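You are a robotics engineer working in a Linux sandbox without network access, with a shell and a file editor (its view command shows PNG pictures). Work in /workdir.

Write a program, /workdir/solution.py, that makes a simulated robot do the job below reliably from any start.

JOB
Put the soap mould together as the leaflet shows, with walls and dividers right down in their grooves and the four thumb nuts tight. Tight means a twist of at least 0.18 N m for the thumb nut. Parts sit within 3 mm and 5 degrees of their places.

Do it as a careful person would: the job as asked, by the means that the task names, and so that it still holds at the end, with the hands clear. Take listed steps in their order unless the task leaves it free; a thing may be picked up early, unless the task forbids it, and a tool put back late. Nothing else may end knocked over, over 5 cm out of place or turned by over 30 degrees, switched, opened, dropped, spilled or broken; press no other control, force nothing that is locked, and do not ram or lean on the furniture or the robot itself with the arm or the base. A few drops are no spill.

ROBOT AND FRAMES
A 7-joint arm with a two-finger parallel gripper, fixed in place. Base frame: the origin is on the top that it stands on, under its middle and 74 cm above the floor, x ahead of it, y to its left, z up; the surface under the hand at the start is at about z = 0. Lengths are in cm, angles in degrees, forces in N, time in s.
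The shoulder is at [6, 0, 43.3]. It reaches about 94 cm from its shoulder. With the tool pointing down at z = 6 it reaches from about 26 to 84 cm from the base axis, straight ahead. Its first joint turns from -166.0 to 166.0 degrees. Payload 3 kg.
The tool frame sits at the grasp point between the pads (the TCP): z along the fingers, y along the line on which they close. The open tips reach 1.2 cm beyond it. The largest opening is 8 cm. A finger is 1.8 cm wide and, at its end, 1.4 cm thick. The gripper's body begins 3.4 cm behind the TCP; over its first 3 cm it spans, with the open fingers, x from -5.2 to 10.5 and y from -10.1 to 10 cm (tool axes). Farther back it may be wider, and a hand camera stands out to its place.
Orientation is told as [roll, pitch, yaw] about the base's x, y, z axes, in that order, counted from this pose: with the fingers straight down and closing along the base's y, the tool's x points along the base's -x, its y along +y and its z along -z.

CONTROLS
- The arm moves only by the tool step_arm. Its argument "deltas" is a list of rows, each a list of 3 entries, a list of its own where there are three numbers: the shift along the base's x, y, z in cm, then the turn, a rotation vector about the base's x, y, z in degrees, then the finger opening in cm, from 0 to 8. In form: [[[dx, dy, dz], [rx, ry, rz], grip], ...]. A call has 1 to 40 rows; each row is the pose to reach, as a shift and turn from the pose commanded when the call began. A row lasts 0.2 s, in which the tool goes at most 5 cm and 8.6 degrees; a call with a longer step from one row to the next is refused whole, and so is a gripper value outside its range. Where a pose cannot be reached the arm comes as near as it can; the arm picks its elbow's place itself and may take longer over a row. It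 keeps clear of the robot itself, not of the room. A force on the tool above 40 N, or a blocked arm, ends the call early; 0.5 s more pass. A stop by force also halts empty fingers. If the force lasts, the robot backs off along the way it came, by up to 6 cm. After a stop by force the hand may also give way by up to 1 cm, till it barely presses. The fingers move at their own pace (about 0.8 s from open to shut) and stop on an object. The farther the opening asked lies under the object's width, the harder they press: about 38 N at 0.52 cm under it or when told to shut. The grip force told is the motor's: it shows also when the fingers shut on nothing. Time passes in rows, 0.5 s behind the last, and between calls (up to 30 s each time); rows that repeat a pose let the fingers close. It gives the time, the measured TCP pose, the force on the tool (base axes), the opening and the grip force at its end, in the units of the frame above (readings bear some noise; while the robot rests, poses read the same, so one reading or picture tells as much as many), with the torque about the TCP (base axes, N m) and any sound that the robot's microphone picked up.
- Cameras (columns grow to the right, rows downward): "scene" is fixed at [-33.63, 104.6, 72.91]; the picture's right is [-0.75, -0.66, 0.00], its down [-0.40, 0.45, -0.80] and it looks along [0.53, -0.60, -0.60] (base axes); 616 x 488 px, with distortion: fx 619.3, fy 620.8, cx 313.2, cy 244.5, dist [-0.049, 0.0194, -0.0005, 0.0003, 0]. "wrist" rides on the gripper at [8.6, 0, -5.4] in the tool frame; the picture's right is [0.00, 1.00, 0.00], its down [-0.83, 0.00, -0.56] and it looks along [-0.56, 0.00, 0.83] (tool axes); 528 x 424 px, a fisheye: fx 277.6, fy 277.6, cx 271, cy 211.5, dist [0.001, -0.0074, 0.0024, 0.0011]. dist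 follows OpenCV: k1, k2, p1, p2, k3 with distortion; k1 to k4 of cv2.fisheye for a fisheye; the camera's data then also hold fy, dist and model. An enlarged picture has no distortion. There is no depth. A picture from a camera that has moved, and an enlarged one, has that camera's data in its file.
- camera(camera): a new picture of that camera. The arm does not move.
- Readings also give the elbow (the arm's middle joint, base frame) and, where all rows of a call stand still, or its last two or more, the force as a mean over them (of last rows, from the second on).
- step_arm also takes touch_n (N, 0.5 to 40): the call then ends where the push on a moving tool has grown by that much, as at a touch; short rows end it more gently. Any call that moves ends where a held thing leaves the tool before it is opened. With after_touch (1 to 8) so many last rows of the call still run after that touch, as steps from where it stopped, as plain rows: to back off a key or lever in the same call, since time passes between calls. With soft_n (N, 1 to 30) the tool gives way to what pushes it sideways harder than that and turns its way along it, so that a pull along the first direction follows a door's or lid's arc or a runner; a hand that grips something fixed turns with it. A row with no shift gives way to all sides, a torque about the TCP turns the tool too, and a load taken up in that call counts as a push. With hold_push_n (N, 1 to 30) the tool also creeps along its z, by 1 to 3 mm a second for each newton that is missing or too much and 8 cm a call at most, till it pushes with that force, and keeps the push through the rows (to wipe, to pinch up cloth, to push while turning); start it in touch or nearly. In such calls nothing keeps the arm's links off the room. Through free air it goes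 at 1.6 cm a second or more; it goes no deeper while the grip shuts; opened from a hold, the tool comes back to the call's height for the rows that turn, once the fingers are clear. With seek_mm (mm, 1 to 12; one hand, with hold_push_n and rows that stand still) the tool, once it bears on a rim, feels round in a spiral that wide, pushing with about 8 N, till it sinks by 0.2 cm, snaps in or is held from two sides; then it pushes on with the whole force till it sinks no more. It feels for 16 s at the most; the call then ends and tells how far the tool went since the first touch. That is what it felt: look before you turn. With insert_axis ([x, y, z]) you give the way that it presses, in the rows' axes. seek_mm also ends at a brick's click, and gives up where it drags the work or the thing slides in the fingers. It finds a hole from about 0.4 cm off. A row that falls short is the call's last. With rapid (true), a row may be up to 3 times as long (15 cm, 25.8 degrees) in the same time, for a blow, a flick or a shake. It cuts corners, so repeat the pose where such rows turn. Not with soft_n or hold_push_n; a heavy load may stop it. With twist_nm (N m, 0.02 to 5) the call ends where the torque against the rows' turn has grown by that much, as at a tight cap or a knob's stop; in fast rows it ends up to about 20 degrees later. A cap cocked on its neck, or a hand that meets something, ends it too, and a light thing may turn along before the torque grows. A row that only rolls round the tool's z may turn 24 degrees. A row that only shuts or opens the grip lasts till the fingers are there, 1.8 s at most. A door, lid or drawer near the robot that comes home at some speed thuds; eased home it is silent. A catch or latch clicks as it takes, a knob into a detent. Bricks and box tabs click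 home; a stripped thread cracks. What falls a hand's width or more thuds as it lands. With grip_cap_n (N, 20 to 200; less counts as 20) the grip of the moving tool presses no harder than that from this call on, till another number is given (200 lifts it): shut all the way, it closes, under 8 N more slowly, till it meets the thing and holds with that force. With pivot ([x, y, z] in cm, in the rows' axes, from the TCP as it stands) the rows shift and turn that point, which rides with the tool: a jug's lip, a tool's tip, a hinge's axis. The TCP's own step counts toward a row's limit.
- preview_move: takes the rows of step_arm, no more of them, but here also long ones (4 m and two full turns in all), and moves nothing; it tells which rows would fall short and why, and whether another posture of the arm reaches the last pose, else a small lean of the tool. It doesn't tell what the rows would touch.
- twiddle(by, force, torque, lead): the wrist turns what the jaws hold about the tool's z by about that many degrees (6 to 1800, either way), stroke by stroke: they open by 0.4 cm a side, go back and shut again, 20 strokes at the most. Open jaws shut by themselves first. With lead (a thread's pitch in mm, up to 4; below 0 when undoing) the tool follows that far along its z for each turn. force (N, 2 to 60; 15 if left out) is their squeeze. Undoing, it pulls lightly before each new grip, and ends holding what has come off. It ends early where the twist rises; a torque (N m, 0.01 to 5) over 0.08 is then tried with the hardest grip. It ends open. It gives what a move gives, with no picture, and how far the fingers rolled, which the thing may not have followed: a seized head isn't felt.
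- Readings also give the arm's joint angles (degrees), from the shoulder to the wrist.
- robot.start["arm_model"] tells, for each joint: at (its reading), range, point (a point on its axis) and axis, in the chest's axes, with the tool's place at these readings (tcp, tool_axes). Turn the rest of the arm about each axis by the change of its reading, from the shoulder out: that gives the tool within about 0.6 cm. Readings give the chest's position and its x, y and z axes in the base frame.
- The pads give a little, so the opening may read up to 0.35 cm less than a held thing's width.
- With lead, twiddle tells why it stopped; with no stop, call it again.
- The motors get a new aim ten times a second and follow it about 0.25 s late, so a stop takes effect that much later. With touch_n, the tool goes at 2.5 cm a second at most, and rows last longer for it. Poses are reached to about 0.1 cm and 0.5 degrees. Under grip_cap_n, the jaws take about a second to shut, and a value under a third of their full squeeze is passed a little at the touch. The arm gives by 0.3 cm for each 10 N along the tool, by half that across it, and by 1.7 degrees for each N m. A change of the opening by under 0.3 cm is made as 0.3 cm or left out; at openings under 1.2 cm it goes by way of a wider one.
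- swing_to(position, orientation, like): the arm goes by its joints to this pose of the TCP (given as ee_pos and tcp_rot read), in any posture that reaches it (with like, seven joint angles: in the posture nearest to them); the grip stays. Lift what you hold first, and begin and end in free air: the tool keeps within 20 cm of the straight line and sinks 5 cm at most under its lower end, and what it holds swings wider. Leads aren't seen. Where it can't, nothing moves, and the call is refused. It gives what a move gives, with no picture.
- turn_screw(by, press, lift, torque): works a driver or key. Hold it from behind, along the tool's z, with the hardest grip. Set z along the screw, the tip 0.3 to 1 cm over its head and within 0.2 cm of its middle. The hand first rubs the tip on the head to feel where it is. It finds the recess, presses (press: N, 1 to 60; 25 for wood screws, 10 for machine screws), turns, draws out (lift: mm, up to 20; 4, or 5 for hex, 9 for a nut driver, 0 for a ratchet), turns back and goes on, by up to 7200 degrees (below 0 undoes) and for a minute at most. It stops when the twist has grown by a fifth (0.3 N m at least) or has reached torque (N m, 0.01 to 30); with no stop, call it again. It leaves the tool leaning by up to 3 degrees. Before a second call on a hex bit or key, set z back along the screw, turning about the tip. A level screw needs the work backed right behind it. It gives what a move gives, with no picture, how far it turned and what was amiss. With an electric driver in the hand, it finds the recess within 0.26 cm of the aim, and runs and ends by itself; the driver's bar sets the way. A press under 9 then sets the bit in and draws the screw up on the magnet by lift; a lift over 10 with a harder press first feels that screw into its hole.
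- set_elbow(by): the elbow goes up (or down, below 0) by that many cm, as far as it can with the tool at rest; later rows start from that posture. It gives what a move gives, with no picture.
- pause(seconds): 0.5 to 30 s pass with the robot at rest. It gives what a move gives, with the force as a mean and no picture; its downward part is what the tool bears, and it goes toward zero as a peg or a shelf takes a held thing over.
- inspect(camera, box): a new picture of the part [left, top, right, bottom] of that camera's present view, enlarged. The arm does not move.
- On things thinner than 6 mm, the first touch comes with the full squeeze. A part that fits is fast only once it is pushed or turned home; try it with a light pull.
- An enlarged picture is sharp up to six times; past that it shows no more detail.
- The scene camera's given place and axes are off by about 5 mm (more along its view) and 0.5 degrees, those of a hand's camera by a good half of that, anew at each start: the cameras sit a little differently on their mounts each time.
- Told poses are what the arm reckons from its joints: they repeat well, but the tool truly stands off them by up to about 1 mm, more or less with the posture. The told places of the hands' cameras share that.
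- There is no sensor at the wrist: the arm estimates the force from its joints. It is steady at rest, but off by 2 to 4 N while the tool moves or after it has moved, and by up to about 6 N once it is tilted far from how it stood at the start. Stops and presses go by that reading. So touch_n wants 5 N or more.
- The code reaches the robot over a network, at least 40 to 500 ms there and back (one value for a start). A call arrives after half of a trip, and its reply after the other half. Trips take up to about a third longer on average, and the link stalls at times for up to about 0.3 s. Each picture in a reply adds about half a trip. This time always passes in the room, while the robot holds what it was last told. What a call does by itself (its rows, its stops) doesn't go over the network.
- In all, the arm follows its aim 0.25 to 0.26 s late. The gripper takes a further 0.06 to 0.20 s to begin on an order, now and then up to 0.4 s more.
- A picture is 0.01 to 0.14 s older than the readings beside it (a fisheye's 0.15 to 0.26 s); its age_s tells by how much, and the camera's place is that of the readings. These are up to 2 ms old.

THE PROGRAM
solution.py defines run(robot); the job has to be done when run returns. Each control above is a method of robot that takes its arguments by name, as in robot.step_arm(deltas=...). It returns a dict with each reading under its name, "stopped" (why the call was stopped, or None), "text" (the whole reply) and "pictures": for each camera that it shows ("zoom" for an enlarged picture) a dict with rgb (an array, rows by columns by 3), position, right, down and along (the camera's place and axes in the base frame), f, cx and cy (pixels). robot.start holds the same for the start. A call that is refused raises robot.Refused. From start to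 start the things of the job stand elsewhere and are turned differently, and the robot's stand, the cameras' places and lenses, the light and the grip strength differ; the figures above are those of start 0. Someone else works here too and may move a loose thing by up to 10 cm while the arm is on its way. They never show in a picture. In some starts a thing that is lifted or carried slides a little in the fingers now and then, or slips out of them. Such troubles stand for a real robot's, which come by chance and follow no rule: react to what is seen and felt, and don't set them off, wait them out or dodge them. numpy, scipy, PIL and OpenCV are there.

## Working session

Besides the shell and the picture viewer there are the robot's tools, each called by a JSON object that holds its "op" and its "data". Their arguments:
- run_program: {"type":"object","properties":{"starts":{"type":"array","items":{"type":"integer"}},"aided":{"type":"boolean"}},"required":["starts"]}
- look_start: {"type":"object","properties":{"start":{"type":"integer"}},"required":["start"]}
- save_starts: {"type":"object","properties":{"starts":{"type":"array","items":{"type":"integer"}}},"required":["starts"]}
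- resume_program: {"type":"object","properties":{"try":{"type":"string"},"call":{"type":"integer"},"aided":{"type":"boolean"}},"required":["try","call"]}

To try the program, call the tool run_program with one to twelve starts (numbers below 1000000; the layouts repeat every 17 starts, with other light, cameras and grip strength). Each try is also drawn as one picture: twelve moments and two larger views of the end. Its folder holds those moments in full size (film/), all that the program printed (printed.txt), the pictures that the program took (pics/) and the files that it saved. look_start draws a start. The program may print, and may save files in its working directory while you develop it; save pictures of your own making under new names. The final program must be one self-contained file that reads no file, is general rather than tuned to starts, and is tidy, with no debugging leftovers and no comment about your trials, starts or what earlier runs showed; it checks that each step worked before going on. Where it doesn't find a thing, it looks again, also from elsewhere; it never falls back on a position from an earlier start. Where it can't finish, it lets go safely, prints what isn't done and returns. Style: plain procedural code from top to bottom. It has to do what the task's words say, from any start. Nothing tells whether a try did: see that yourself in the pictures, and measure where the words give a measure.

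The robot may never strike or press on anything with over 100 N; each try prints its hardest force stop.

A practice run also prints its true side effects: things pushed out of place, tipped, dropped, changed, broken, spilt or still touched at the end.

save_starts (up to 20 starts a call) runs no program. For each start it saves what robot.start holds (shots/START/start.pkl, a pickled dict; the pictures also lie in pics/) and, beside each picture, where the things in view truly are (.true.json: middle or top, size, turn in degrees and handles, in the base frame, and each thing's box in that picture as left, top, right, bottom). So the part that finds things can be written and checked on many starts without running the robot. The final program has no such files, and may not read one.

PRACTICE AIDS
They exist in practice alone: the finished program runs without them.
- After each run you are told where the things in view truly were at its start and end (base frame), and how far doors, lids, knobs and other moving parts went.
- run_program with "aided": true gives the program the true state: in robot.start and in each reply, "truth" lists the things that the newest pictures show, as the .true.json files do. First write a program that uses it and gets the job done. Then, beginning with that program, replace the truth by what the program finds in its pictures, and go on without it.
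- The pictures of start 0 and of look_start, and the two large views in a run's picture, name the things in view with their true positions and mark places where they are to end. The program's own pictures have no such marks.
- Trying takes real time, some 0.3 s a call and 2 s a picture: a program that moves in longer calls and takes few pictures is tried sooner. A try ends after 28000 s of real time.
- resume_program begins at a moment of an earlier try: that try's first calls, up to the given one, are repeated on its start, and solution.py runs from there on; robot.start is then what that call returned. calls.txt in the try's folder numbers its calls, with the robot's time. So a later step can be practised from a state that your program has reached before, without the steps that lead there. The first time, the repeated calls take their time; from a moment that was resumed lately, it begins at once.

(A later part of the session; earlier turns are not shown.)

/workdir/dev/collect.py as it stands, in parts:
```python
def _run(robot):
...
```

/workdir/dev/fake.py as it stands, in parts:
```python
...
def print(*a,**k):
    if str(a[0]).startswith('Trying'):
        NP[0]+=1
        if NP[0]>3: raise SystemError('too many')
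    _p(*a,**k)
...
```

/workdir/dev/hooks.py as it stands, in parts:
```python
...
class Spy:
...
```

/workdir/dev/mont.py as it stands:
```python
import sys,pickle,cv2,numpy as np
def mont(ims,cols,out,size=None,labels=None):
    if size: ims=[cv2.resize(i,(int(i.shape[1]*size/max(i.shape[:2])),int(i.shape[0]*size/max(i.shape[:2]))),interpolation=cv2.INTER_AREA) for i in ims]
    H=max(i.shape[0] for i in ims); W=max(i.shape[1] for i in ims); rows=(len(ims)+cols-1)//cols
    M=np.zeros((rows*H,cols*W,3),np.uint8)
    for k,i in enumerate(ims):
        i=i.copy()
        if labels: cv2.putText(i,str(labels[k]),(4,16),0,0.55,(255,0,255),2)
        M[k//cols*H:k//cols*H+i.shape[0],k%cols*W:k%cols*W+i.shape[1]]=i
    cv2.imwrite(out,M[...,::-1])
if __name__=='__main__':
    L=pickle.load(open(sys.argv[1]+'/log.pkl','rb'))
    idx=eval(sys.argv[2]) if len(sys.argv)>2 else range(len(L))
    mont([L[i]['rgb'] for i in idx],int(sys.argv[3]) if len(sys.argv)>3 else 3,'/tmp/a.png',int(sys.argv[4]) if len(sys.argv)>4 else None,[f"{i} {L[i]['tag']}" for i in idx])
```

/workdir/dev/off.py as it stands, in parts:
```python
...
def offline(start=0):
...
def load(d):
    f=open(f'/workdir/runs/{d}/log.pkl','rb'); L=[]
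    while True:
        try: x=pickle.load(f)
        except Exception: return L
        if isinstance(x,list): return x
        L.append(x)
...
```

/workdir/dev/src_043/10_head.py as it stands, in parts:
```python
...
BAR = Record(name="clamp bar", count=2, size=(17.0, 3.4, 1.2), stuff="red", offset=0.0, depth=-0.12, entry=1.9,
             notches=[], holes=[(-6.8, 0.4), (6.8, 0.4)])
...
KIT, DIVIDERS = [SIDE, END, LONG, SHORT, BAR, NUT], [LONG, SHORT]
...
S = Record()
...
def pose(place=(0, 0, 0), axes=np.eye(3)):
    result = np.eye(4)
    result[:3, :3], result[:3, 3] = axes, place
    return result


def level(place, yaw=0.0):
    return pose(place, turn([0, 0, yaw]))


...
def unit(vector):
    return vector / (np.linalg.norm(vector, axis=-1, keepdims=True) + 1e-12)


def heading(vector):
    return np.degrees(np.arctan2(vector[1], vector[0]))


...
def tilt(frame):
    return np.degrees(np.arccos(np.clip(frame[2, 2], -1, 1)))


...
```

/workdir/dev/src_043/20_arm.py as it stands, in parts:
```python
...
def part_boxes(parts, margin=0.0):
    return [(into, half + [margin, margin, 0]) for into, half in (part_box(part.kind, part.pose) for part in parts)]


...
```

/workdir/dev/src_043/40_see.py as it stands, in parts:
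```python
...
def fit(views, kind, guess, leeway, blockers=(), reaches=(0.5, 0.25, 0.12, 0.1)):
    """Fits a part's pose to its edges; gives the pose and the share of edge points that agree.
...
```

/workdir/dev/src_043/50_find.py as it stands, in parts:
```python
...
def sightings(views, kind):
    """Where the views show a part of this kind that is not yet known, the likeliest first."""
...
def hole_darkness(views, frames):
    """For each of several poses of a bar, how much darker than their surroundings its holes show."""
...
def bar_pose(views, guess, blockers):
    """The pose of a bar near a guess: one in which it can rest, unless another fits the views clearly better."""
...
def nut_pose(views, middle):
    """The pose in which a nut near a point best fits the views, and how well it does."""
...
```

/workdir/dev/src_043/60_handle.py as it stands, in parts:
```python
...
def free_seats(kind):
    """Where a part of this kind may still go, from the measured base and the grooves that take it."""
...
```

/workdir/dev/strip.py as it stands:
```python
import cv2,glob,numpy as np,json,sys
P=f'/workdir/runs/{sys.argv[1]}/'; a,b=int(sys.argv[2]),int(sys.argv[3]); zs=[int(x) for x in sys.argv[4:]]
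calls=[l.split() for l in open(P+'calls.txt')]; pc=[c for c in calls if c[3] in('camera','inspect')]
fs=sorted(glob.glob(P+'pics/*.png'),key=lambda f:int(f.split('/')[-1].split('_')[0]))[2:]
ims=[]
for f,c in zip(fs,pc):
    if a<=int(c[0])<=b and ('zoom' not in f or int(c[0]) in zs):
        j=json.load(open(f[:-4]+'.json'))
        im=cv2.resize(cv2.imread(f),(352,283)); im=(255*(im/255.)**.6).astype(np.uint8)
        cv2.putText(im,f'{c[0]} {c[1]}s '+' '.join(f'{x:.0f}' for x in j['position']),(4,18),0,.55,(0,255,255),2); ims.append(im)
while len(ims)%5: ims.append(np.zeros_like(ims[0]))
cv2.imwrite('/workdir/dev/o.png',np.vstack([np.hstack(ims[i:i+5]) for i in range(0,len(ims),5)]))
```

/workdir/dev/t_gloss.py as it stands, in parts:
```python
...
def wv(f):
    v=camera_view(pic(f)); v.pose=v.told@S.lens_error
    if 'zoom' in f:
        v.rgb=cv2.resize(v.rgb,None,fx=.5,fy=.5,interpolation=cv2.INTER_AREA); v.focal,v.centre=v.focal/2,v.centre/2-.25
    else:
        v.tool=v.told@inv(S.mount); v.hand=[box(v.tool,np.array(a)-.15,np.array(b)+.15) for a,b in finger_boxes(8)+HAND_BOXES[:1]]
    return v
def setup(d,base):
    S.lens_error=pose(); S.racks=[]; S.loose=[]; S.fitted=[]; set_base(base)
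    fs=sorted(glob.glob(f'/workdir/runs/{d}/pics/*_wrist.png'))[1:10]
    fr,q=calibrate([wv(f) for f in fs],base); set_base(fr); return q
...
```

View /workdir/runs/043_start107/film.png

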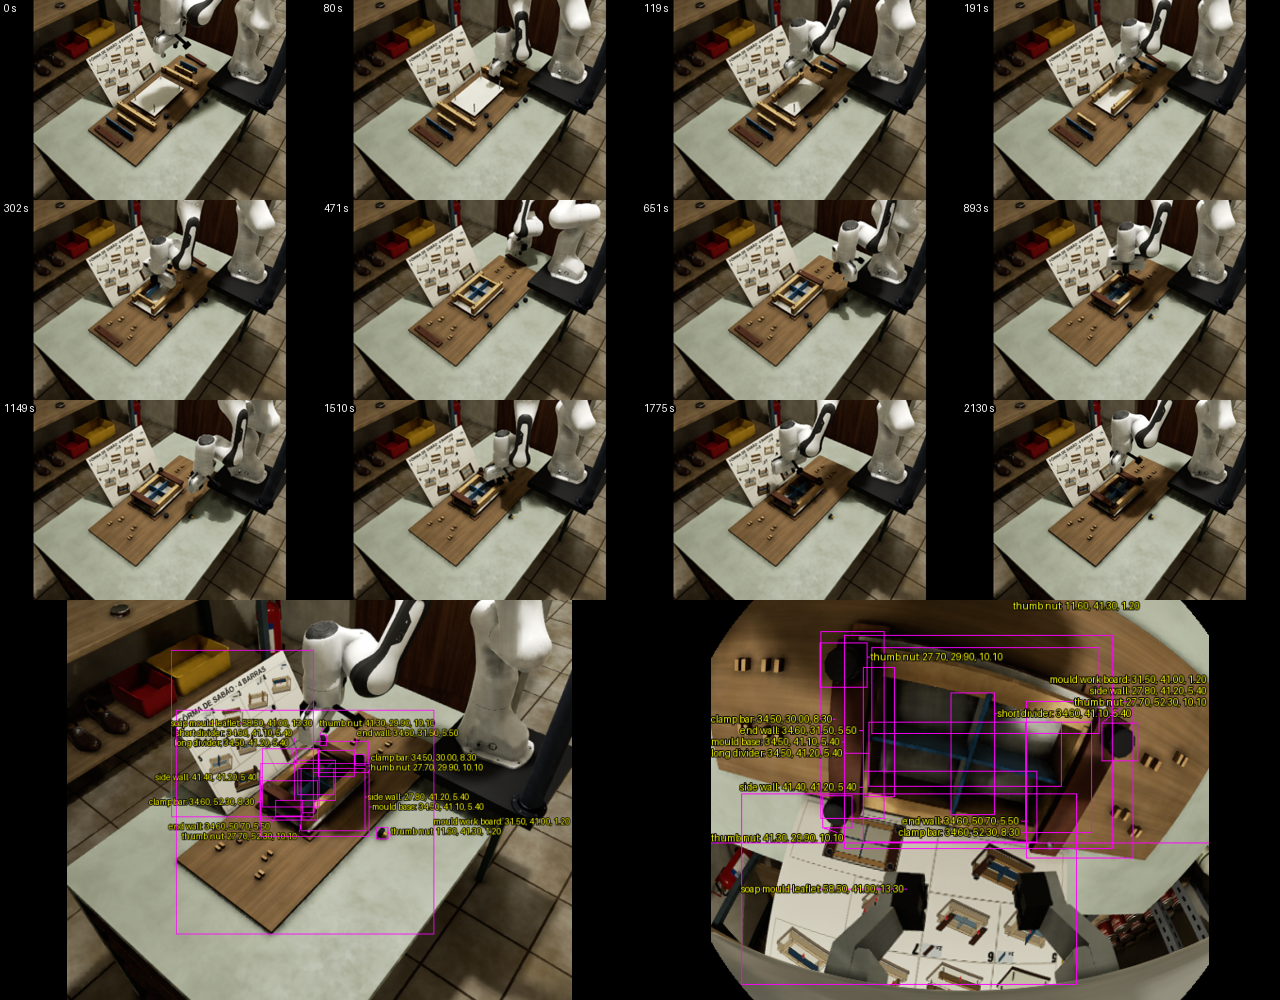

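```bash
cd /workdir; python3 dev/strip.py 043_start107 540 735 554 558 562 566 689 693 697 701 716 720; python3 -c "
import cv2; im=cv2.imread('/workdir/dev/o.png'); print(im.shape)"
```

```text
(2547, 1760, 3)
```

View /workdir/dev/o.png

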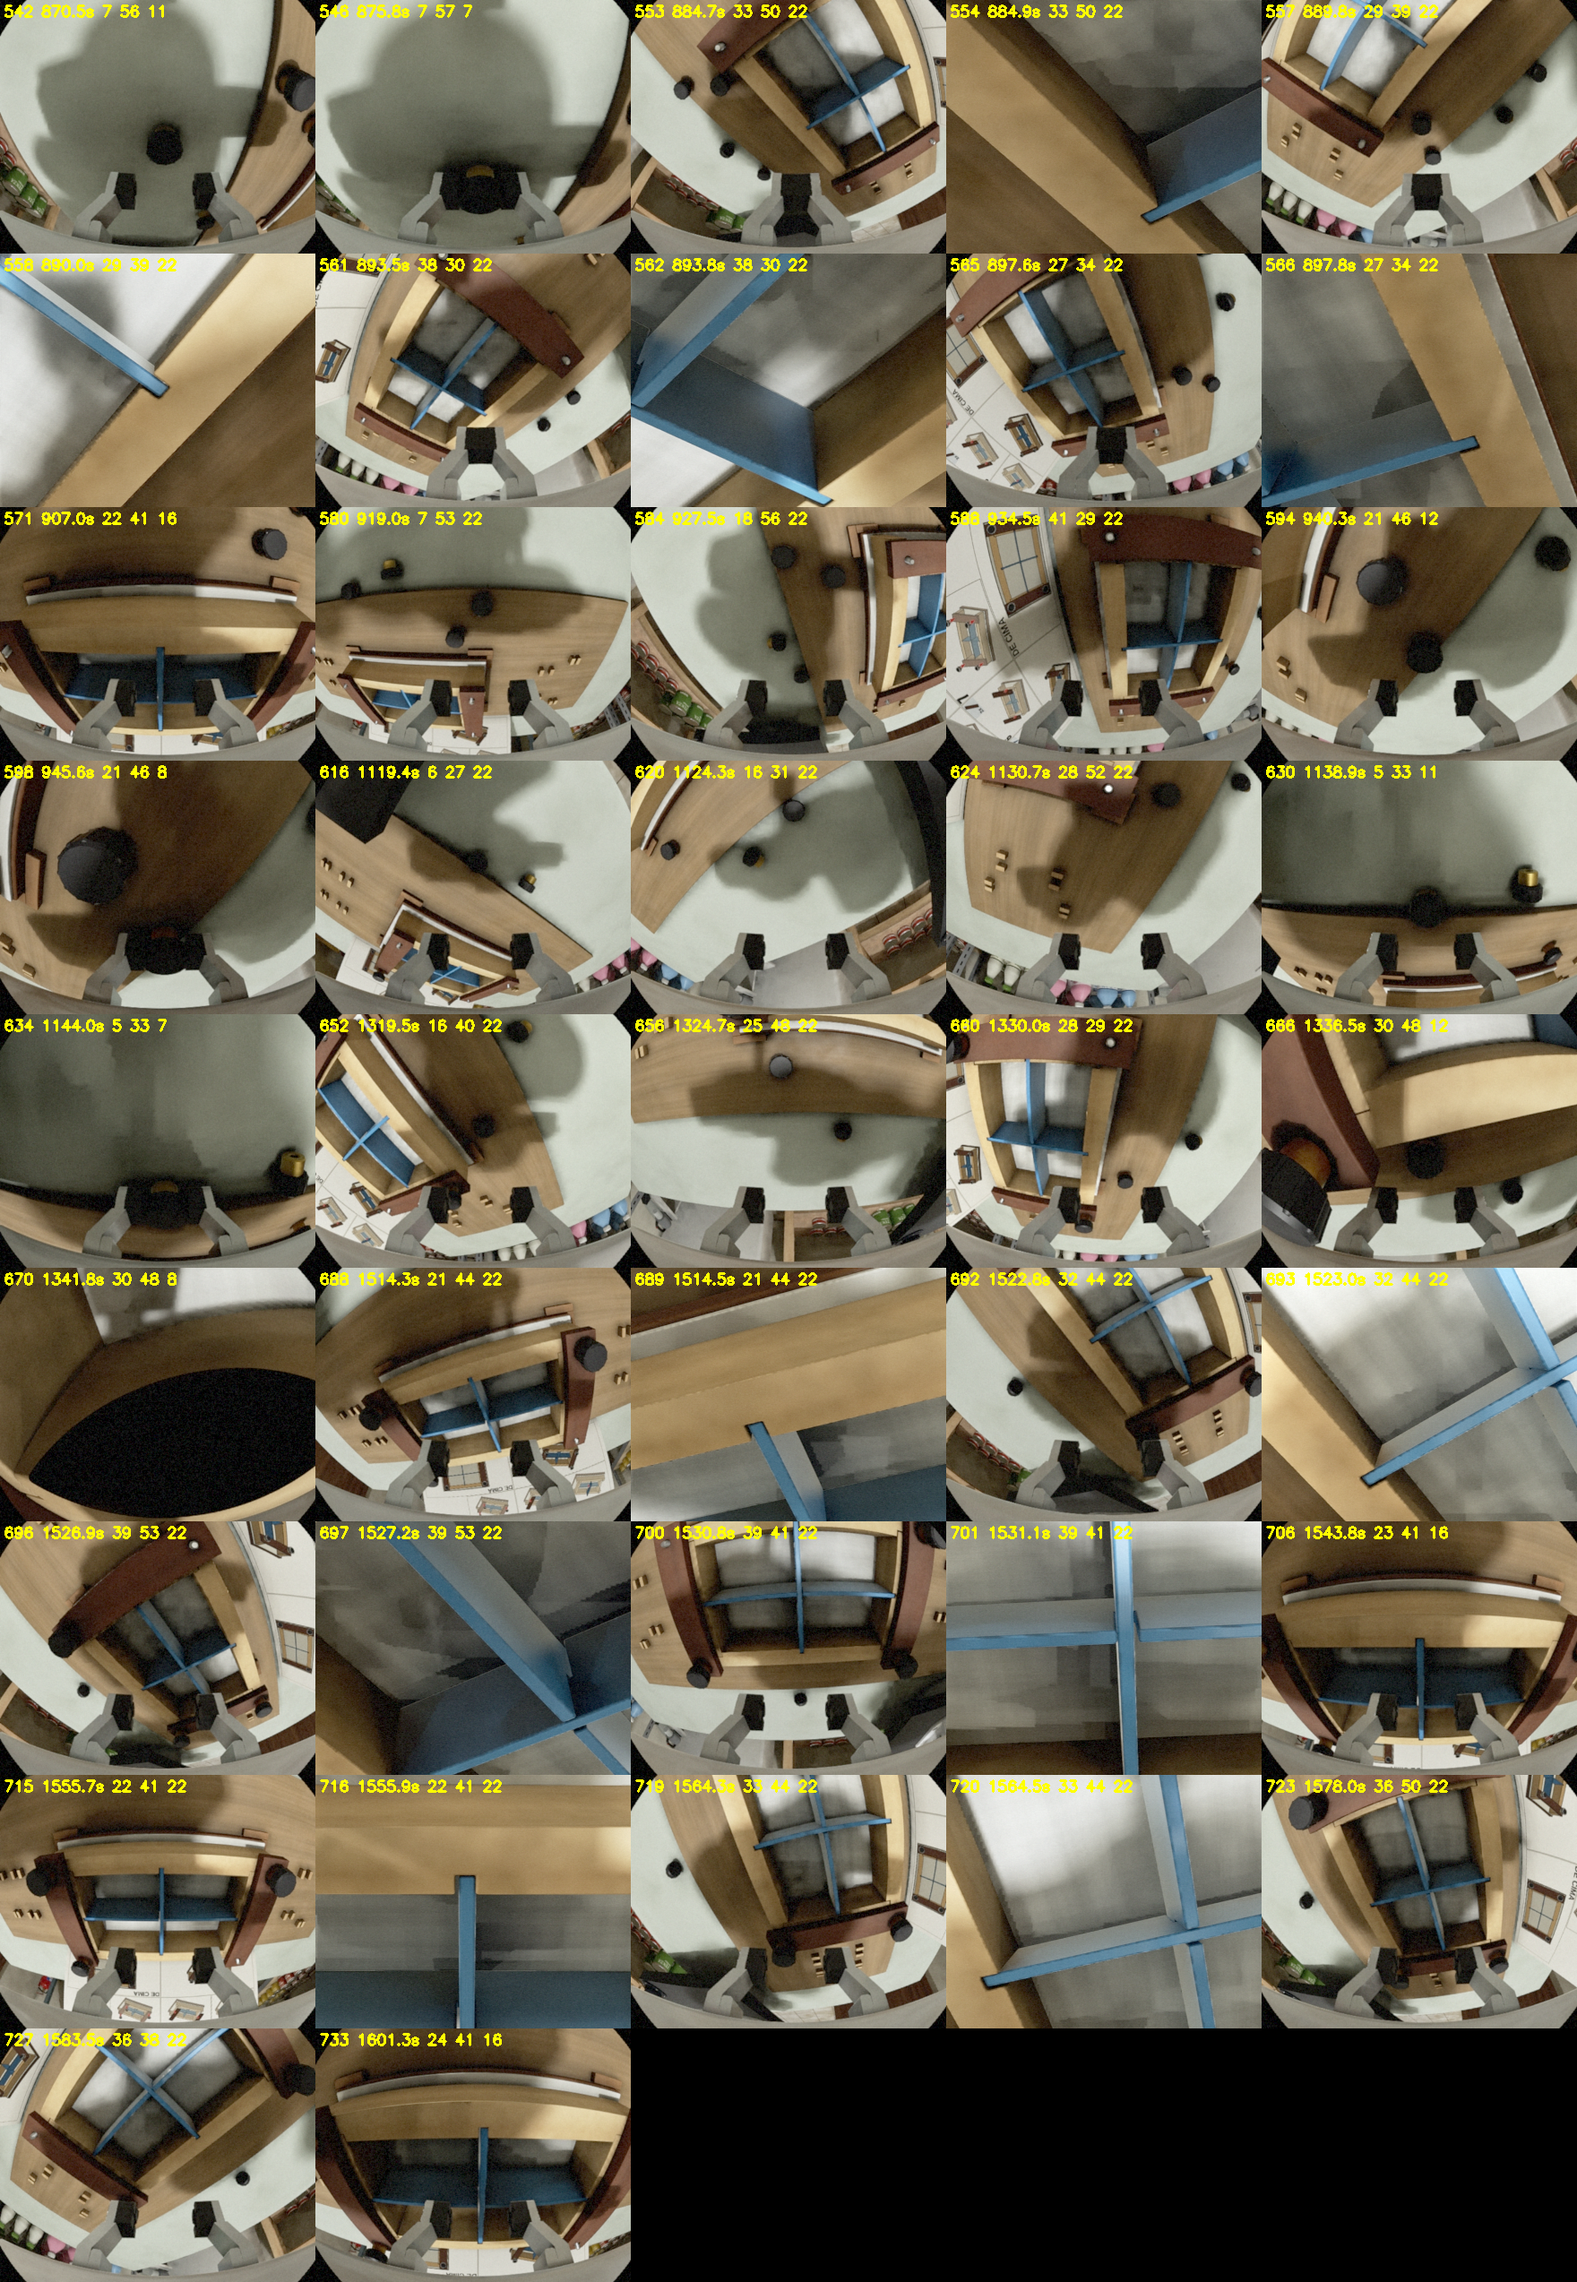

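```bash
cd /workdir; ls -t dev/*.py | head -20; grep -n "def plan_view" -A16 src/40_see.py; ls runs/*/log.pkl | wc -l; ls runs/*/log.pkl | tail -50 | tr '\n' ' '; nproc
```

```text
dev/final_043.py
dev/hook_state.py
dev/t_bar98.py
dev/t_bar98b.py
dev/strip.py
dev/final_039.py
dev/t_gloss4.py
dev/e8.py
dev/t_gloss3.py
dev/t_gloss2.py
dev/t_gloss.py
dev/final_038.py
dev/e7.py
dev/e6.py
dev/hook_resume.py
dev/e5.py
dev/t_flat2.py
dev/e4.py
dev/e3.py
dev/t_flat3.py
149:def plan_view(view, middle, radius, grain, blockers=()):
150-    """The picture laid out on the level plane through a point, and where it shows that plane."""
151-    steps = np.arange(-radius, radius + 1e-6, grain)
152-    points = np.stack([*np.meshgrid(steps, steps), np.zeros((len(steps),) * 2)], -1) + middle
153-    pixels = project(view, points)
154-    valid = in_picture(view, pixels)
155-    coarse = hidden(view, points[::3, ::3], view.hand + list(blockers))
156-    valid &= ~np.repeat(np.repeat(coarse, 3, 0), 3, 1)[:len(steps), :len(steps)]
157-    return colours(view, pixels), valid, points
158-
159-
160-def aim_point(view, height):
161-    """The middle of what a camera sees well of a level plane."""
162-    ahead, drop = view.pose[:3, 2], view.pose[2, 3] - height
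163-    reach = drop * ahead[:2] / max(-ahead[2], 0.3) * (0.5 if view.model == "fisheye" else 1.0)
164-    return np.array([*(view.pose[:2, 3] + reach), height])
165-
147
runs/029_start10/log.pkl runs/029_start11/log.pkl runs/029_start2/log.pkl runs/029_start3/log.pkl runs/029_start4/log.pkl runs/029_start5/log.pkl runs/029_start6/log.pkl runs/029_start7/log.pkl runs/029_start8/log.pkl runs/029_start9/log.pkl runs/030_start10/log.pkl runs/030_start12/log.pkl runs/030_start13/log.pkl runs/030_start14/log.pkl runs/030_start15/log.pkl runs/030_start16/log.pkl runs/030_start2/log.pkl runs/030_start4/log.pkl runs/030_start6/log.pkl runs/030_start8/log.pkl runs/031_start70/log.pkl runs/031_start71/log.pkl runs/031_start72/log.pkl runs/031_start73/log.pkl runs/031_start74/log.pkl runs/031_start75/log.pkl runs/031_start76/log.pkl runs/031_start77/log.pkl runs/031_start78/log.pkl runs/031_start79/log.pkl runs/031_start80/log.pkl runs/031_start82/log.pkl runs/032_start0/log.pkl runs/032_start1/log.pkl runs/032_start11/log.pkl runs/032_start13/log.pkl runs/032_start14/log.pkl runs/032_start16/log.pkl runs/032_start2/log.pkl runs/032_start3/log.pkl runs/032_start4/log.pkl runs/032_start6/log.pkl runs/032_start8/log.pkl runs/032_start9/log.pkl runs/033_start16/log.pkl runs/034_start0/log.pkl runs/035_start11/log.pkl runs/036_start2/log.pkl runs/037_start8/log.pkl runs/042_start98/log.pkl 2
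```

```bash
cd /workdir; python3 dev/strip.py 043_start107 225 345; python3 -c "
import cv2; im=cv2.imread('/workdir/dev/o.png'); print(im.shape)"
```

```text
(2264, 1760, 3)
```

View /workdir/dev/o.png

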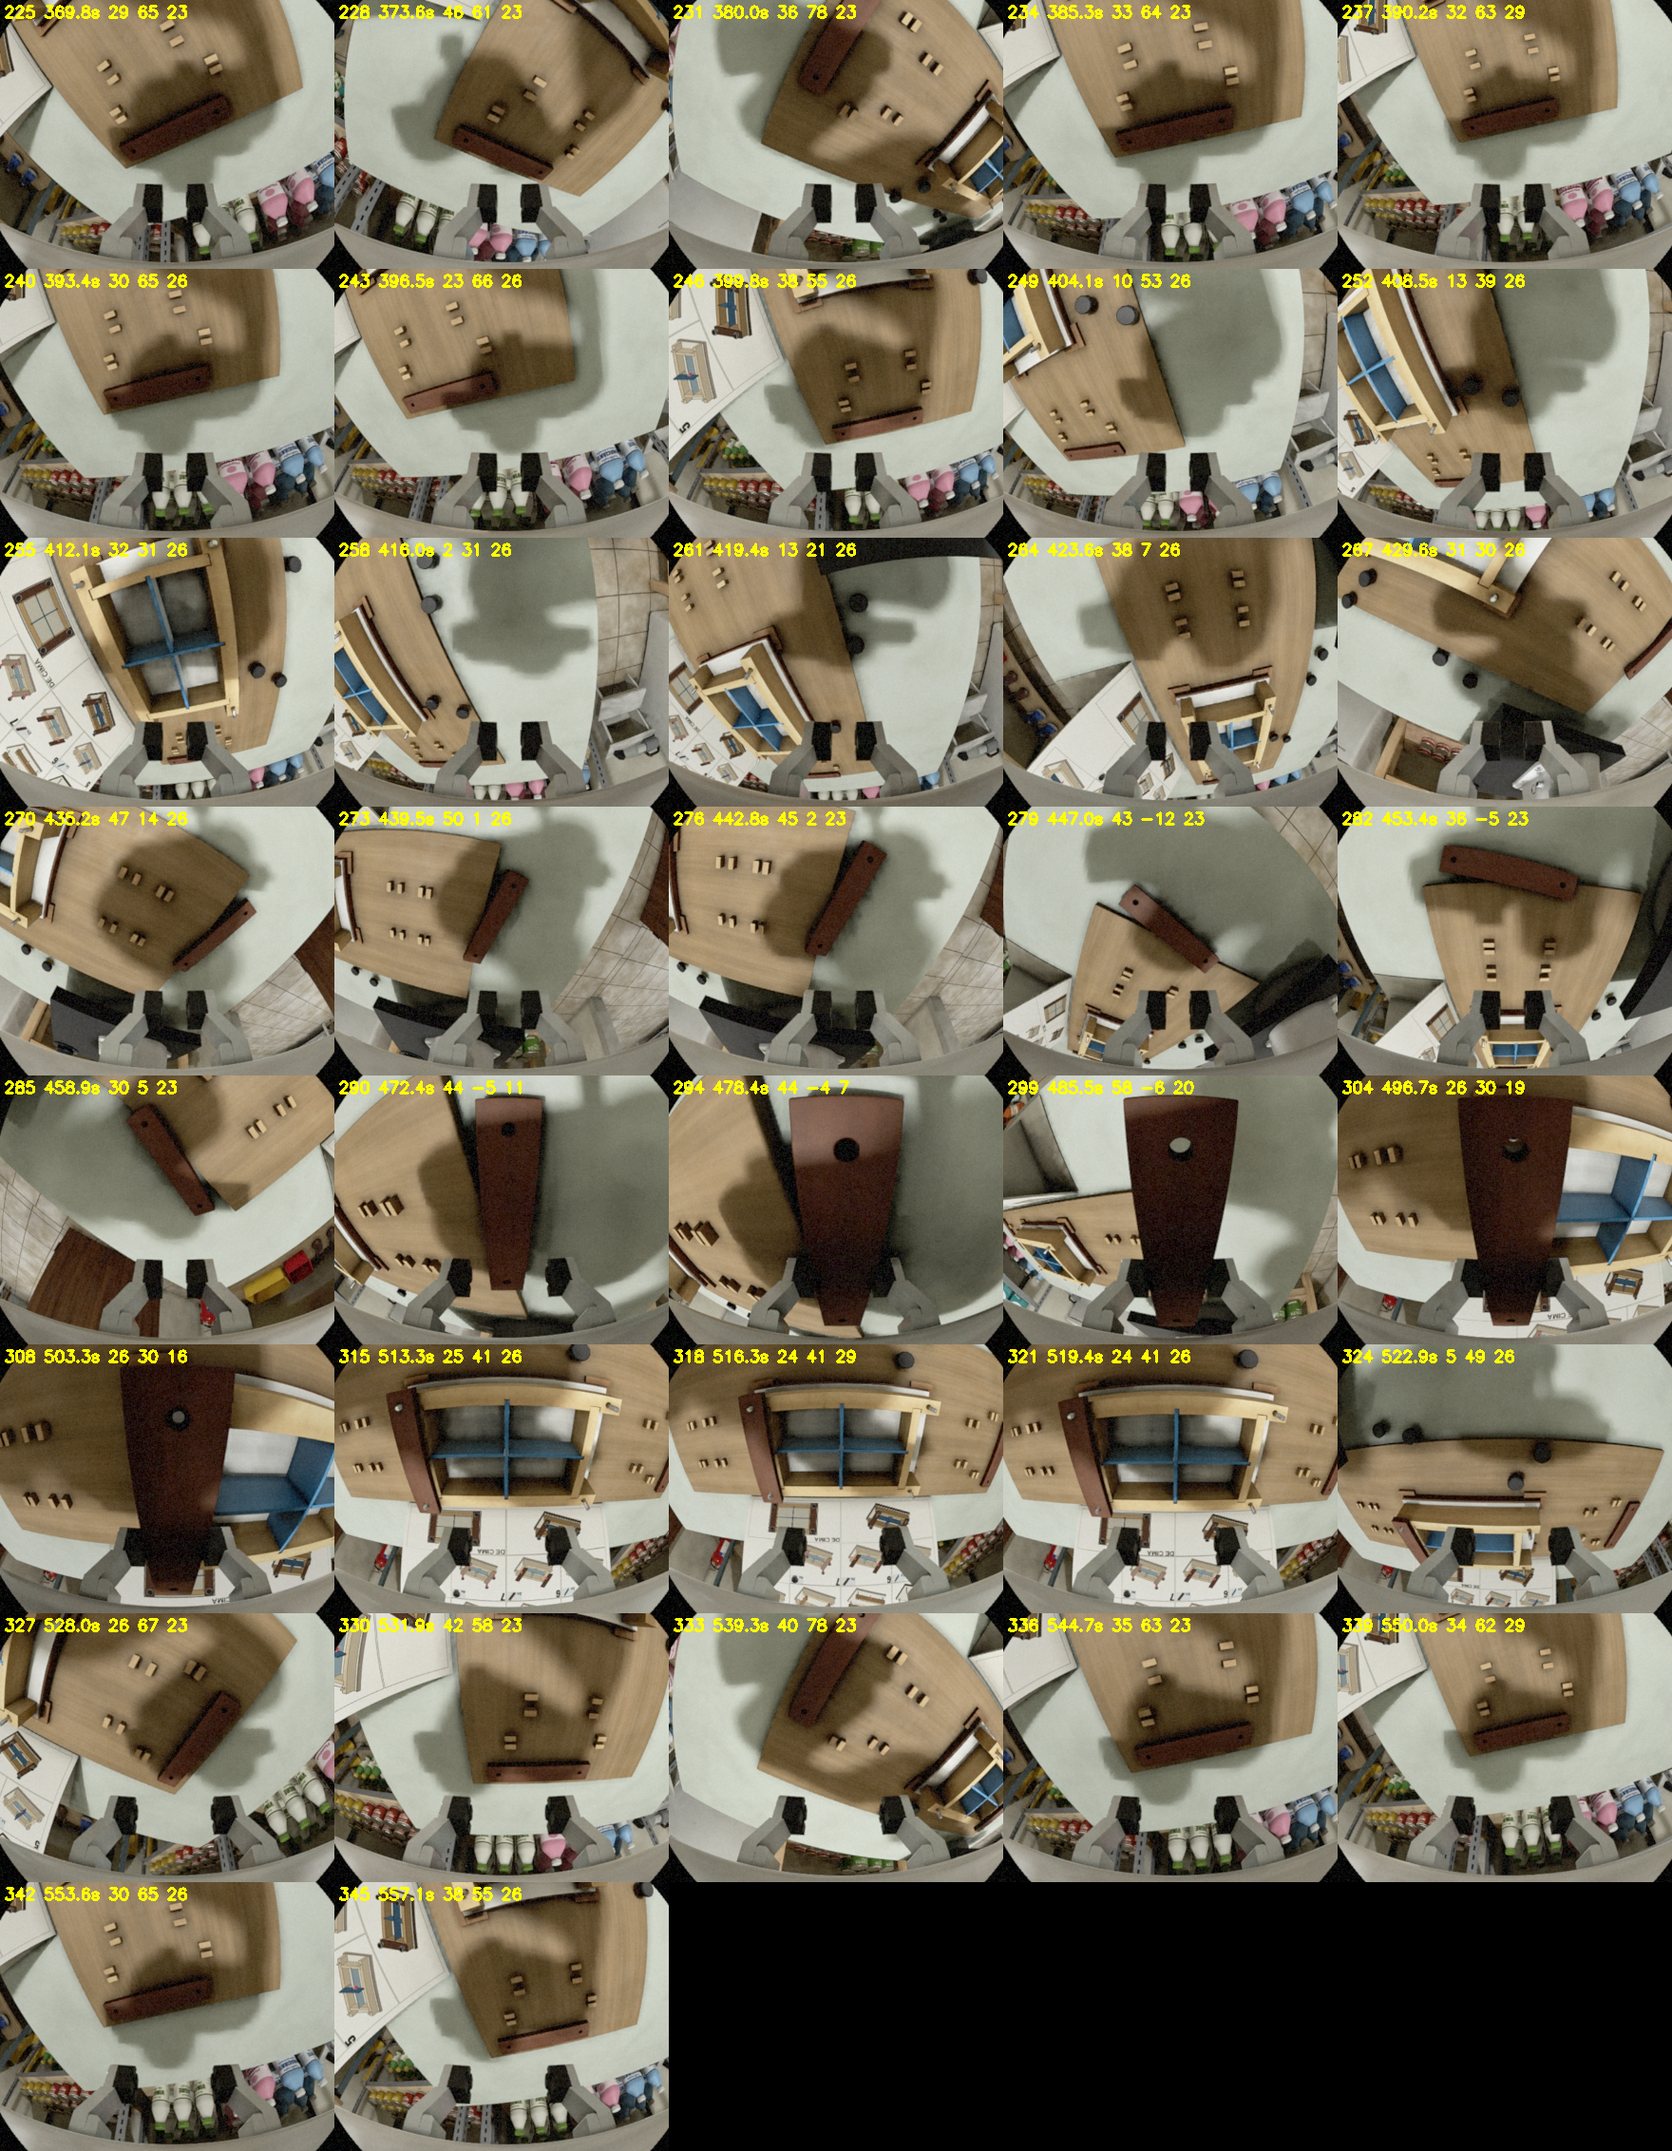

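```bash
cd /workdir; cat > dev/t_107.py <<'EOF'
exec(open('/workdir/dev/t_gloss.py').read().split("if __name__")[0])
D='043_start107'
print(setup(D,level((34.5,41,3.2),-90)))
P=f'/workdir/runs/{D}/'
calls=[l.split() for l in open(P+'calls.txt')]; pc=[c for c in calls if c[3] in('camera','inspect')]
fs=sorted(glob.glob(P+'pics/*.png'),key=lambda f:int(f.split('/')[-1].split('_')[0]))[2:]
F={int(c[0]):f for f,c in zip(fs,pc)}
def fill(n=5):
    S.fitted=[]
    for k in KIT[:n]:
        for _ in range(k.count): S.fitted.append(Record(kind=k,pose=free_seats(k)[0]))
def middle(vs):
    A=np.zeros((3,3)); B=np.zeros(3)
    for v in vs:
        d=v.pose[:3,:3]@unit(np.r_[(np.array(v.rgb.shape[1::-1])/2-v.centre)/v.focal,1]); M=np.eye(3)-np.outer(d,d); A+=M; B+=M@v.pose[:3,3]
    return np.linalg.solve(A,B)
if __name__=='__main__':
    fill(4)
    print([c for c in F if 345<c<490])
    for a,b in ((225,228),(231,234),(327,330),(333,336),(276,279),(282,285)):
        vs=[wv(F[a]),wv(F[b])]
        g=level((36.5,77.5,2.0),0) if a<270 or a>300 else level((36.2,-0.5,2.0),-14)
        fr,q=bar_pose(vs,g,S.screens); print(a,fr[:3,3],round(heading(fr[:,0]),1),round(tilt(fr),1),round(q,2),hole_darkness(vs,[fr]),[round(fit([v],BAR,fr,(0.15,0.15,0.04,1,0.4,1),S.screens,(0.25,0.12,0.1))[1],2) for v in vs])
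    fill()
    for a,b in ((554,558),(562,566),(689,693),(697,701),(716,720),(724,728),(529,533),(581,585),(617,621),(653,657)):
        vs=[wv(F[a]),wv(F[b])]; m=middle(vs); fr,q=nut_pose(vs,np.r_[m[:2],2.0]); print(a,m,fr[:3,3],round(tilt(fr)),round(q,2))
EOF
python3 dev/t_107.py; grep -n "def fit" -B32 -A40 src/40_see.py
```

```text
0.9991220368744512
[348, 351, 354, 357, 360, 363, 366, 369, 372, 375, 378, 381, 384, 387, 390, 393, 396, 399, 402, 405, 408, 411, 414, 417, 420, 423, 426, 429, 432, 435, 438, 441, 444, 449, 453, 466, 469, 474, 478, 483, 487]
225 [36.38 77.46  2.36] -0.1 0.7 0.73 [3.48] [0.63, 0.67]
231 [36.39 77.42  2.36] 0.2 0.3 0.76 [2.59] [0.9, 0.69]
327 [36.43 77.46  2.36] 0.2 0.4 0.57 [3.17] [0.63, 0.46]
333 [36.37 77.42  2.38] -0.0 0.2 0.74 [2.76] [0.78, 0.66]
276 [36.07 -0.72  2.05] -13.1 14.0 0.7 [3.73] [0.75, 0.57]
282 [36.1  -0.7   1.96] -12.9 12.8 0.96 [3.83] [0.94, 0.83]
554 [27.61 41.31  0.65] [29.65 40.59  5.6 ] 0 0.7
562 [29.4  40.42  1.97] [30.24 41.32  5.6 ] 0 1.13
689 [30.7  41.48  0.65] [32.74 41.6   5.6 ] 0 0.59
697 [31.96 41.55  1.98] [31.84 41.37  5.6 ] 0 1.0
716 [32.2  41.74  0.65] [34.18 40.54  5.6 ] 0 0.78
724 [34.08 39.6   0.39] [33.12 41.04  5.6 ] 0 0.9
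529 [ 7.65 47.58  0.69] [ 7.41 47.94  2.4 ] 0 1.36
581 [17.86 53.5   0.67] [16.36 53.56  3.6 ] 0 1.38
617 [13.94 32.86  0.88] [13.4  32.92  2.4 ] 0 1.19
653 [22.05 48.61  0.62] [21.39 49.81  3.6 ] 0 1.1
70-    return np.clip(rise / 0.1, -0.5, 1).mean(1)
71-
72-
73-def find_edges(view, kind, frame, rows, reach):
74-    """Looks across each edge point for the edge; gives its pixel, the normal and whether it was found."""
75-    places = apply(frame, rows[:, 0])
76-    pixels = project(view, places)
77-    along = unit(project(view, apply(frame, rows[:, 0] + 0.02 * rows[:, 1])) - pixels)
78-    normal = along[:, ::-1] * [1, -1]
79-    normal *= np.sign(((project(view, apply(frame, rows[:, 0] + 0.02 * rows[:, 2])) - pixels) * normal).sum(1))[:, None]
80-    scale = view.focal[0] / np.linalg.norm(places - view.pose[:3, 3], axis=1)
81-    widths = np.clip(reach * scale, 2.0, 25.0)[:, None]
82-    steps = np.arange(-np.ceil(widths.max()) - 3, np.ceil(widths.max()) + 3.1, 0.5)
83-    strip = sum(colours(view, (pixels + side * along)[:, None] + steps[:, None] * normal[:, None])
84-                for side in (-1.3, 0, 1.3)) / 3
85-    slope = ndimage.gaussian_filter1d(strip, 2.0, axis=1, order=1)
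86-    falling = ndimage.gaussian_filter1d(strip @ LIKENESS[kind.stuff], 2.6, axis=1, order=1) < 0
87-    strength = np.linalg.norm(slope, axis=2)
88-    relative = strength / (ndimage.gaussian_filter1d(strip.mean(2), 4.0, axis=1) + 15)
89-    peak = (strength >= ndimage.maximum_filter1d(strength, 5, axis=1)) & falling & (relative > 0.014)
90-    merit = peak * (abs(steps) <= widths) * np.sqrt(np.minimum(relative, 0.12)) * np.exp(-(steps / widths) ** 2)
91-    best, each = np.clip(merit.argmax(1), 1, len(steps) - 2), np.arange(len(rows))
92-    before, at, after = (strength[each, best + k] for k in (-1, 0, 1))
93-    offset = steps[best] + 0.25 * np.clip((before - after) / (before - 2 * at + after - 1e-9), -1, 1)
94-    return pixels + offset[:, None] * normal, normal, merit.max(1) > 0, scale
95-
96-
97-def misfit(view, frame, rows, sighting):
98-    pixels, normal, found, _ = sighting
99-    return ((project(view, apply(frame, rows[:, 0])) - pixels) * normal).sum(1) * found
100-
101-
102:def fit(views, kind, guess, leeway, blockers=(), reaches=(0.5, 0.25, 0.12, 0.1)):
103-    """Fits a part's pose to its edges; gives the pose and the share of edge points that agree.
104-
105-    The leeway tells how far the guess may be off along and about the part's own axes.
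106-    """
107-    leeway, change, agree = np.array(leeway, float), np.zeros(6), []
108-    for reach in reaches:
109-        frame = nudged(guess, change * leeway)
110-        shown = [(view, visible_edges(view, kind, frame, list(blockers))) for view in views]
111-        seen = [(view, rows, find_edges(view, kind, frame, rows, reach)) for view, rows in shown if len(rows) > 3]
112-        if not seen:
113-            return guess, 0.0
114-        slack = np.concatenate([np.maximum(0.5, 0.2 * reach * sighting[3]) for _, _, sighting in seen])
115-
116-        def errors(trial):
117-            off = np.concatenate([misfit(view, nudged(guess, trial * leeway), rows, sighting)
118-                                  for view, rows, sighting in seen]) / slack
119-            return np.r_[np.sign(off) * np.sqrt(np.log1p(off ** 2)), 1.5 * trial]
120-
121-        change = least_squares(errors, change, method="lm", max_nfev=70).x
122-        agree = [sighting[2] & (abs(misfit(view, nudged(guess, change * leeway), rows, sighting))
123-                                < 0.7 + 0.03 * sighting[3]) for view, rows, sighting in seen]
124-    agree = np.concatenate(agree)
125-    return nudged(guess, change * leeway), agree.sum() / max(len(agree), 20)
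126-
127-
128-def settle(views, kind, guess, spans, blockers=(), blur=0.16):
129-    """The pose of most contrast on a grid of changes about a guess; spans are (reach, step) for each axis."""
130-    grids = [np.arange(-reach, reach + 1e-6, step) for reach, step in spans]
131-    frames = [nudged(guess, np.array(change)) for change in itertools.product(*grids)]
132-    return frames[int(np.argmax(sum(contrast(view, kind, frames, blockers, blur) for view in views)))]
133-
134-
135-def evolve(views, kind, guess, bounds, blockers, seed):
136-    """The pose of most contrast within wide bounds along and about a guess's axes, fitted to the edges."""
137-    def mismatch(changes):
138-        frames = [nudged(guess, change) for change in changes.T]
139-        return -sum(contrast(view, kind, frames, blockers, 0.18) for view in views)
140-
141-    change = differential_evolution(mismatch, bounds, maxiter=70, popsize=40, seed=int(seed), polish=False,
142-                                    vectorized=True, updating="deferred").x
```

```bash
cd /workdir; cat > dev/t_107b.py <<'EOF'
exec(open('/workdir/dev/t_107.py').read().split("if __name__=='__main__':\n    fill(4)")[0])
fill(4); S.false_spots=[]
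early=[c for c in F if c<60]; print(early)
for c in early[2:12]+[237,240,243,246,318,321,324,339,342,345]:
    print(c,[(f[:2,3].round(1),round(heading(f[:,0]),1),round(f[2,3],1)) for f,_ in sightings([wv(F[c])],BAR)])
for s,pairs in ((324,((327,330),(333,336))),):
    g=sightings([wv(F[s])],BAR)[0][0]
    for a,b in pairs:
        vs=[wv(F[a]),wv(F[b])]
        g,q=bar_pose(vs,level([*g[:2,3],2.0],heading(g[:,0])),S.screens+part_boxes(S.fitted)); print(a,g[:3,3],round(heading(g[:,0]),1),round(tilt(g),1),round(q,2),hole_darkness(vs,[g]))
EOF
python3 dev/t_107b.py; sed -n 1,70p src/40_see.py
```

```text
0.9991220368744512
[3, 4, 7, 10, 13, 16, 19, 22, 25, 28, 31, 36, 40, 45, 49, 53]
7 []
10 [(array([36.1, 77.4]), 0.0, 2.2)]
13 [(array([32. , 15.2]), 0.0, 2.2)]
16 []
19 [(array([35.8, -0.6]), 160.0, 2.2), (array([36.2, 16.8]), 176.0, 2.2)]
22 []
25 []
28 [(array([36.3, 77.5]), 0.0, 2.2)]
31 [(array([36.2,  0.6]), 168.0, 2.2)]
36 []
237 [(array([36.4, 78. ]), 0.0, 2.2)]
240 [(array([36.5, 77.8]), 176.0, 2.2)]
243 [(array([36.3, 77.9]), 0.0, 2.2)]
246 [(array([36.5, 76.7]), 0.0, 2.2)]
318 []
321 []
324 []
339 [(array([36.3, 77.8]), 4.0, 2.2)]
342 [(array([36.6, 77.7]), 0.0, 2.2)]
345 [(array([36.5, 76.7]), 0.0, 2.2)]
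# ---------------------------------------------------------------- fitting a part's edges to pictures

def prism_edges(corners, top, bottom, gap, closed=True):
    """Points on a prism's edges, as rows of place, direction and the two faces' normals."""
    corners = np.c_[corners, np.zeros(len(corners))]
    sides = list(zip(corners, np.roll(corners, -1, 0)))[:None if closed else -1]
    normals = [np.cross(unit(b - a), UP) for a, b in sides]
    rows = []
    for index, (a, b) in enumerate(sides):
        length = np.linalg.norm(b - a)
        count = int(np.ceil(length / gap)) if length > 3.5 or length < 0.35 else max(3, int(2 * length / gap))
        for share in (np.arange(count) + 1) / (count + 1):
            rows.append([a + (b - a) * share + top * UP, unit(b - a), UP, normals[index]])
            if bottom is not None:
                rows.append([a + (b - a) * share + bottom * UP, unit(b - a), -UP, normals[index]])
        if bottom is not None:
            for height in np.linspace(top, bottom, int((top - bottom) / gap) + 4)[1:-1]:
                rows.append([a + height * UP, UP, normals[index - 1], normals[index]])
    return np.array(rows)


def ring(radius, count=24, middle=0.0):
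    angles = np.arange(count) * 2 * np.pi / count
    return np.c_[middle + radius * np.cos(angles), radius * np.sin(angles)]


def edges_of(kind):
    """A kind's edge points, and which of them show even where both of their faces are in view."""
    if not hasattr(kind, "edges"):
        x, y, height = kind.size[0] / 2, kind.size[1] / 2, kind.size[2]
        pale = kind is BASE or kind.stuff == "wood"
        if kind is NUT:
            rows = prism_edges(ring(KNOB_RADIUS), 0, -KNOB_HEIGHT, 0.4)
        else:
            rows = prism_edges([(-x, -y), (x, -y), (x, y), (-x, y)], 0, None if pale else -height, 0.45)
        marks = [np.zeros((0, 4, 3))]
        for place, width, depth in kind.notches:
            on_rim = (rows[:, 0, 2] == 0) & (rows[:, 0, 1] > y - depth - 0.01)
            rows = rows[~(on_rim & (abs(rows[:, 0, 0] - place) < width / 2 + 0.1))]
            a, b = place + width / 2, place - width / 2
            notch = prism_edges([(a, y), (a, y - depth), (b, y - depth), (b, y)], 0, None, 0.3, False)
            marks.append(notch[notch[:, 0, 1] > 0.01 - y])
        marks += [prism_edges(ring(radius, 10, place)[::-1], 0, None, 0.4) for place, radius in kind.holes]
        kind.edges = np.concatenate([rows] + marks)
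        kind.plain = (np.arange(len(kind.edges)) >= len(rows)) | pale
    return kind.edges, kind.plain


def visible_edges(view, kind, frame, blockers):
    """The edge points that a view shows, as rows of place, direction and outward direction."""
    rows, plain = edges_of(kind)
    toward = apply(inv(frame), view.pose[:3, 3]) - rows[:, 0]
    first, second = (rows[:, 2] * toward).sum(1) > 0, (rows[:, 3] * toward).sum(1) > 0
    rows = np.stack([rows[:, 0], rows[:, 1], np.where(first[:, None], rows[:, 3], rows[:, 2])], 1)
    rows = rows[np.where(plain, first, first != second)]
    places = apply(frame, rows[:, 0] + 0.1 * rows[:, 2]) + 0.12 * UP
    return rows[in_picture(view, project(view, places), 5) & ~hidden(view, places, view.hand + blockers)]


def contrast(view, kind, frames, blockers=(), step=0.16):
    """For each of several poses, how well the part's stuff lies inside its outline and not outside."""
    rows = visible_edges(view, kind, frames[len(frames) // 2], list(blockers))[::2]
    if len(rows) < 5:
        return np.zeros(len(frames))
    frames = np.array(frames)
    inner, outer = [colours(view, project(view, (rows[:, 0] + sign * step * rows[:, 2]) @
                                          frames[:, :3, :3].transpose(0, 2, 1) + frames[:, None, :3, 3]))
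                    for sign in (-1, 1)]
    rise = (inner - outer) @ LIKENESS[kind.stuff] / (inner.mean(-1) + outer.mean(-1) + 20)
    return np.clip(rise / 0.1, -0.5, 1).mean(1)Traceback (most recent call last):
  File "/workdir/dev/t_107b.py", line 7, in <module>
    g=sightings([wv(F[s])],BAR)[0][0]
      ~~~~~~~~~~~~~~~~~~~~~~~~~^^^
IndexError: list index out of range
```

```bash
cd /workdir; cat > dev/hook_cap.py <<'EOF'

def run(robot):
    global CAP
    CAP=440; S.truth=None
    try: _run(Spy(robot))
    except SystemError: pass
EOF
cat src/*.py dev/hooks.py dev/hook_cap.py > solution.py
```

```text
(no output)
```

{"op": "run_program", "data": {"starts": [107], "aided": true}}

```text
start 107: the program ran to its end; ended at 443 s after 273 calls; force stops 0; side effects: mould bar0 is still touched; picture: runs/044_start107/film.png
truly, at the start (base frame, cm): side wall middle [33.5, 60.0, 3.5], turned -180.0 degrees; end wall middle [34.5, 66.0, 3.5], turned -180.0 degrees; clamp bar middle [36.5, 77.5, 1.8], turned -90.0 degrees; side wall middle [33.5, 22.0, 3.5], turned 0.0 degrees; end wall middle [34.5, 16.0, 3.5], turned 0.0 degrees; clamp bar middle [36.2, -0.5, 1.4], turned -104.0 degrees; long divider middle [34.5, 71.5, 3.4], turned 0.0 degrees; short divider middle [34.5, 10.5, 3.4], turned 0.0 degrees; thumb nut middle [16.5, 53.6, 2.4], turned -174.0 degrees; thumb nut middle [21.6, 49.9, 2.4], turned 174.0 degrees; thumb nut middle [13.6, 33.0, 1.2], turned -152.0 degrees; thumb nut middle [11.8, 26.7, 1.2], turned -175.0 degrees; mould base middle [34.5, 41.0, 5.4], turned -90.0 degrees; mould work board middle [31.5, 41.0, 1.2], turned -90.0 degrees; soap mould leaflet middle [58.5, 41.0, 13.3], turned -90.0 degrees
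truly, at the end (base frame, cm): side wall middle [27.6, 40.9, 5.5], turned -90.0 degrees; end wall middle [34.4, 50.5, 5.5], turned -180.0 degrees; clamp bar middle [34.4, 52.2, 9.6], turned -90.0 degrees; side wall middle [41.2, 40.9, 5.5], turned 90.0 degrees; end wall middle [34.4, 31.3, 5.5], turned 0.0 degrees; clamp bar middle [36.2, -0.5, 1.4], turned -104.0 degrees; long divider middle [34.4, 40.9, 5.4], turned 90.0 degrees; short divider middle [34.4, 40.9, 5.4], turned 0.0 degrees; thumb nut middle [16.5, 53.6, 2.4], turned -174.0 degrees; thumb nut middle [21.6, 49.9, 2.4], turned 174.0 degrees; thumb nut middle [13.6, 33.0, 1.2], turned -152.0 degrees; thumb nut middle [11.8, 26.7, 1.2], turned -175.0 degrees; mould base middle [34.5, 41.0, 5.4], turned -90.0 degrees; mould work board middle [31.5, 41.0, 1.2], turned -90.0 degrees; soap mould leaflet middle [58.5, 41.0, 13.3], turned -90.0 degrees
```

```bash
cd /workdir; grep -n "calibrated\|clamp bar" runs/044_start107/trace.txt | cut -c1-200; cat > dev/t_107c.py <<'EOF'
exec(open('/workdir/dev/off.py').read())
offline(0)
L=load('044_start107'); idx=[i for i,p in enumerate(L) if p['tag']=='from_two_sides']; print(idx)
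p=L[idx[0]]; print([(n,f[:3,3].round(1),round(heading(f[:,0]))) for n,f in p['state']['loose']])
p=L[idx[0]-1]; print([(n,f[:3,3].round(1),round(heading(f[:,0]))) for n,f in p['state']['loose']])
EOF
python3 dev/t_107c.py
```

```text
2:35 #8 calibrated [34.39 40.92  3.2 ][  0.   0. -90.] 0.99 [-0.17  0.13  0.44][-0.2  0.3 -0.1] [ 8.66  0.02 -5.47]
82:362 #53 located clamp bar [36.41 77.49  2.37][-0.9 -0.1 -0.1] 0.68 measure_bar
88:409 #57 located clamp bar [ 6.58 47.27  1.17][  0.5  -0.2 -44.5] 0.83 measure_bar
[52, 53, 56, 57]
[('clamp bar', array([38.7, -0.6,  2.2]), 164), ('thumb nut', array([12.7, 27. ,  2.4]), 0), ('thumb nut', array([17.4, 52.7,  3.6]), 0), ('thumb nut', array([21.5, 49.6,  3.6]), 0), ('thumb nut', array([13.9, 33. ,  2.4]), 0)]
[('clamp bar', array([36.4, 77.9,  2.2]), 0), ('clamp bar', array([38.7, -0.6,  2.2]), 164), ('thumb nut', array([12.7, 27. ,  2.4]), 0), ('thumb nut', array([17.4, 52.7,  3.6]), 0), ('thumb nut', array([21.5, 49.6,  3.6]), 0), ('thumb nut', array([13.9, 33. ,  2.4]), 0)]
```

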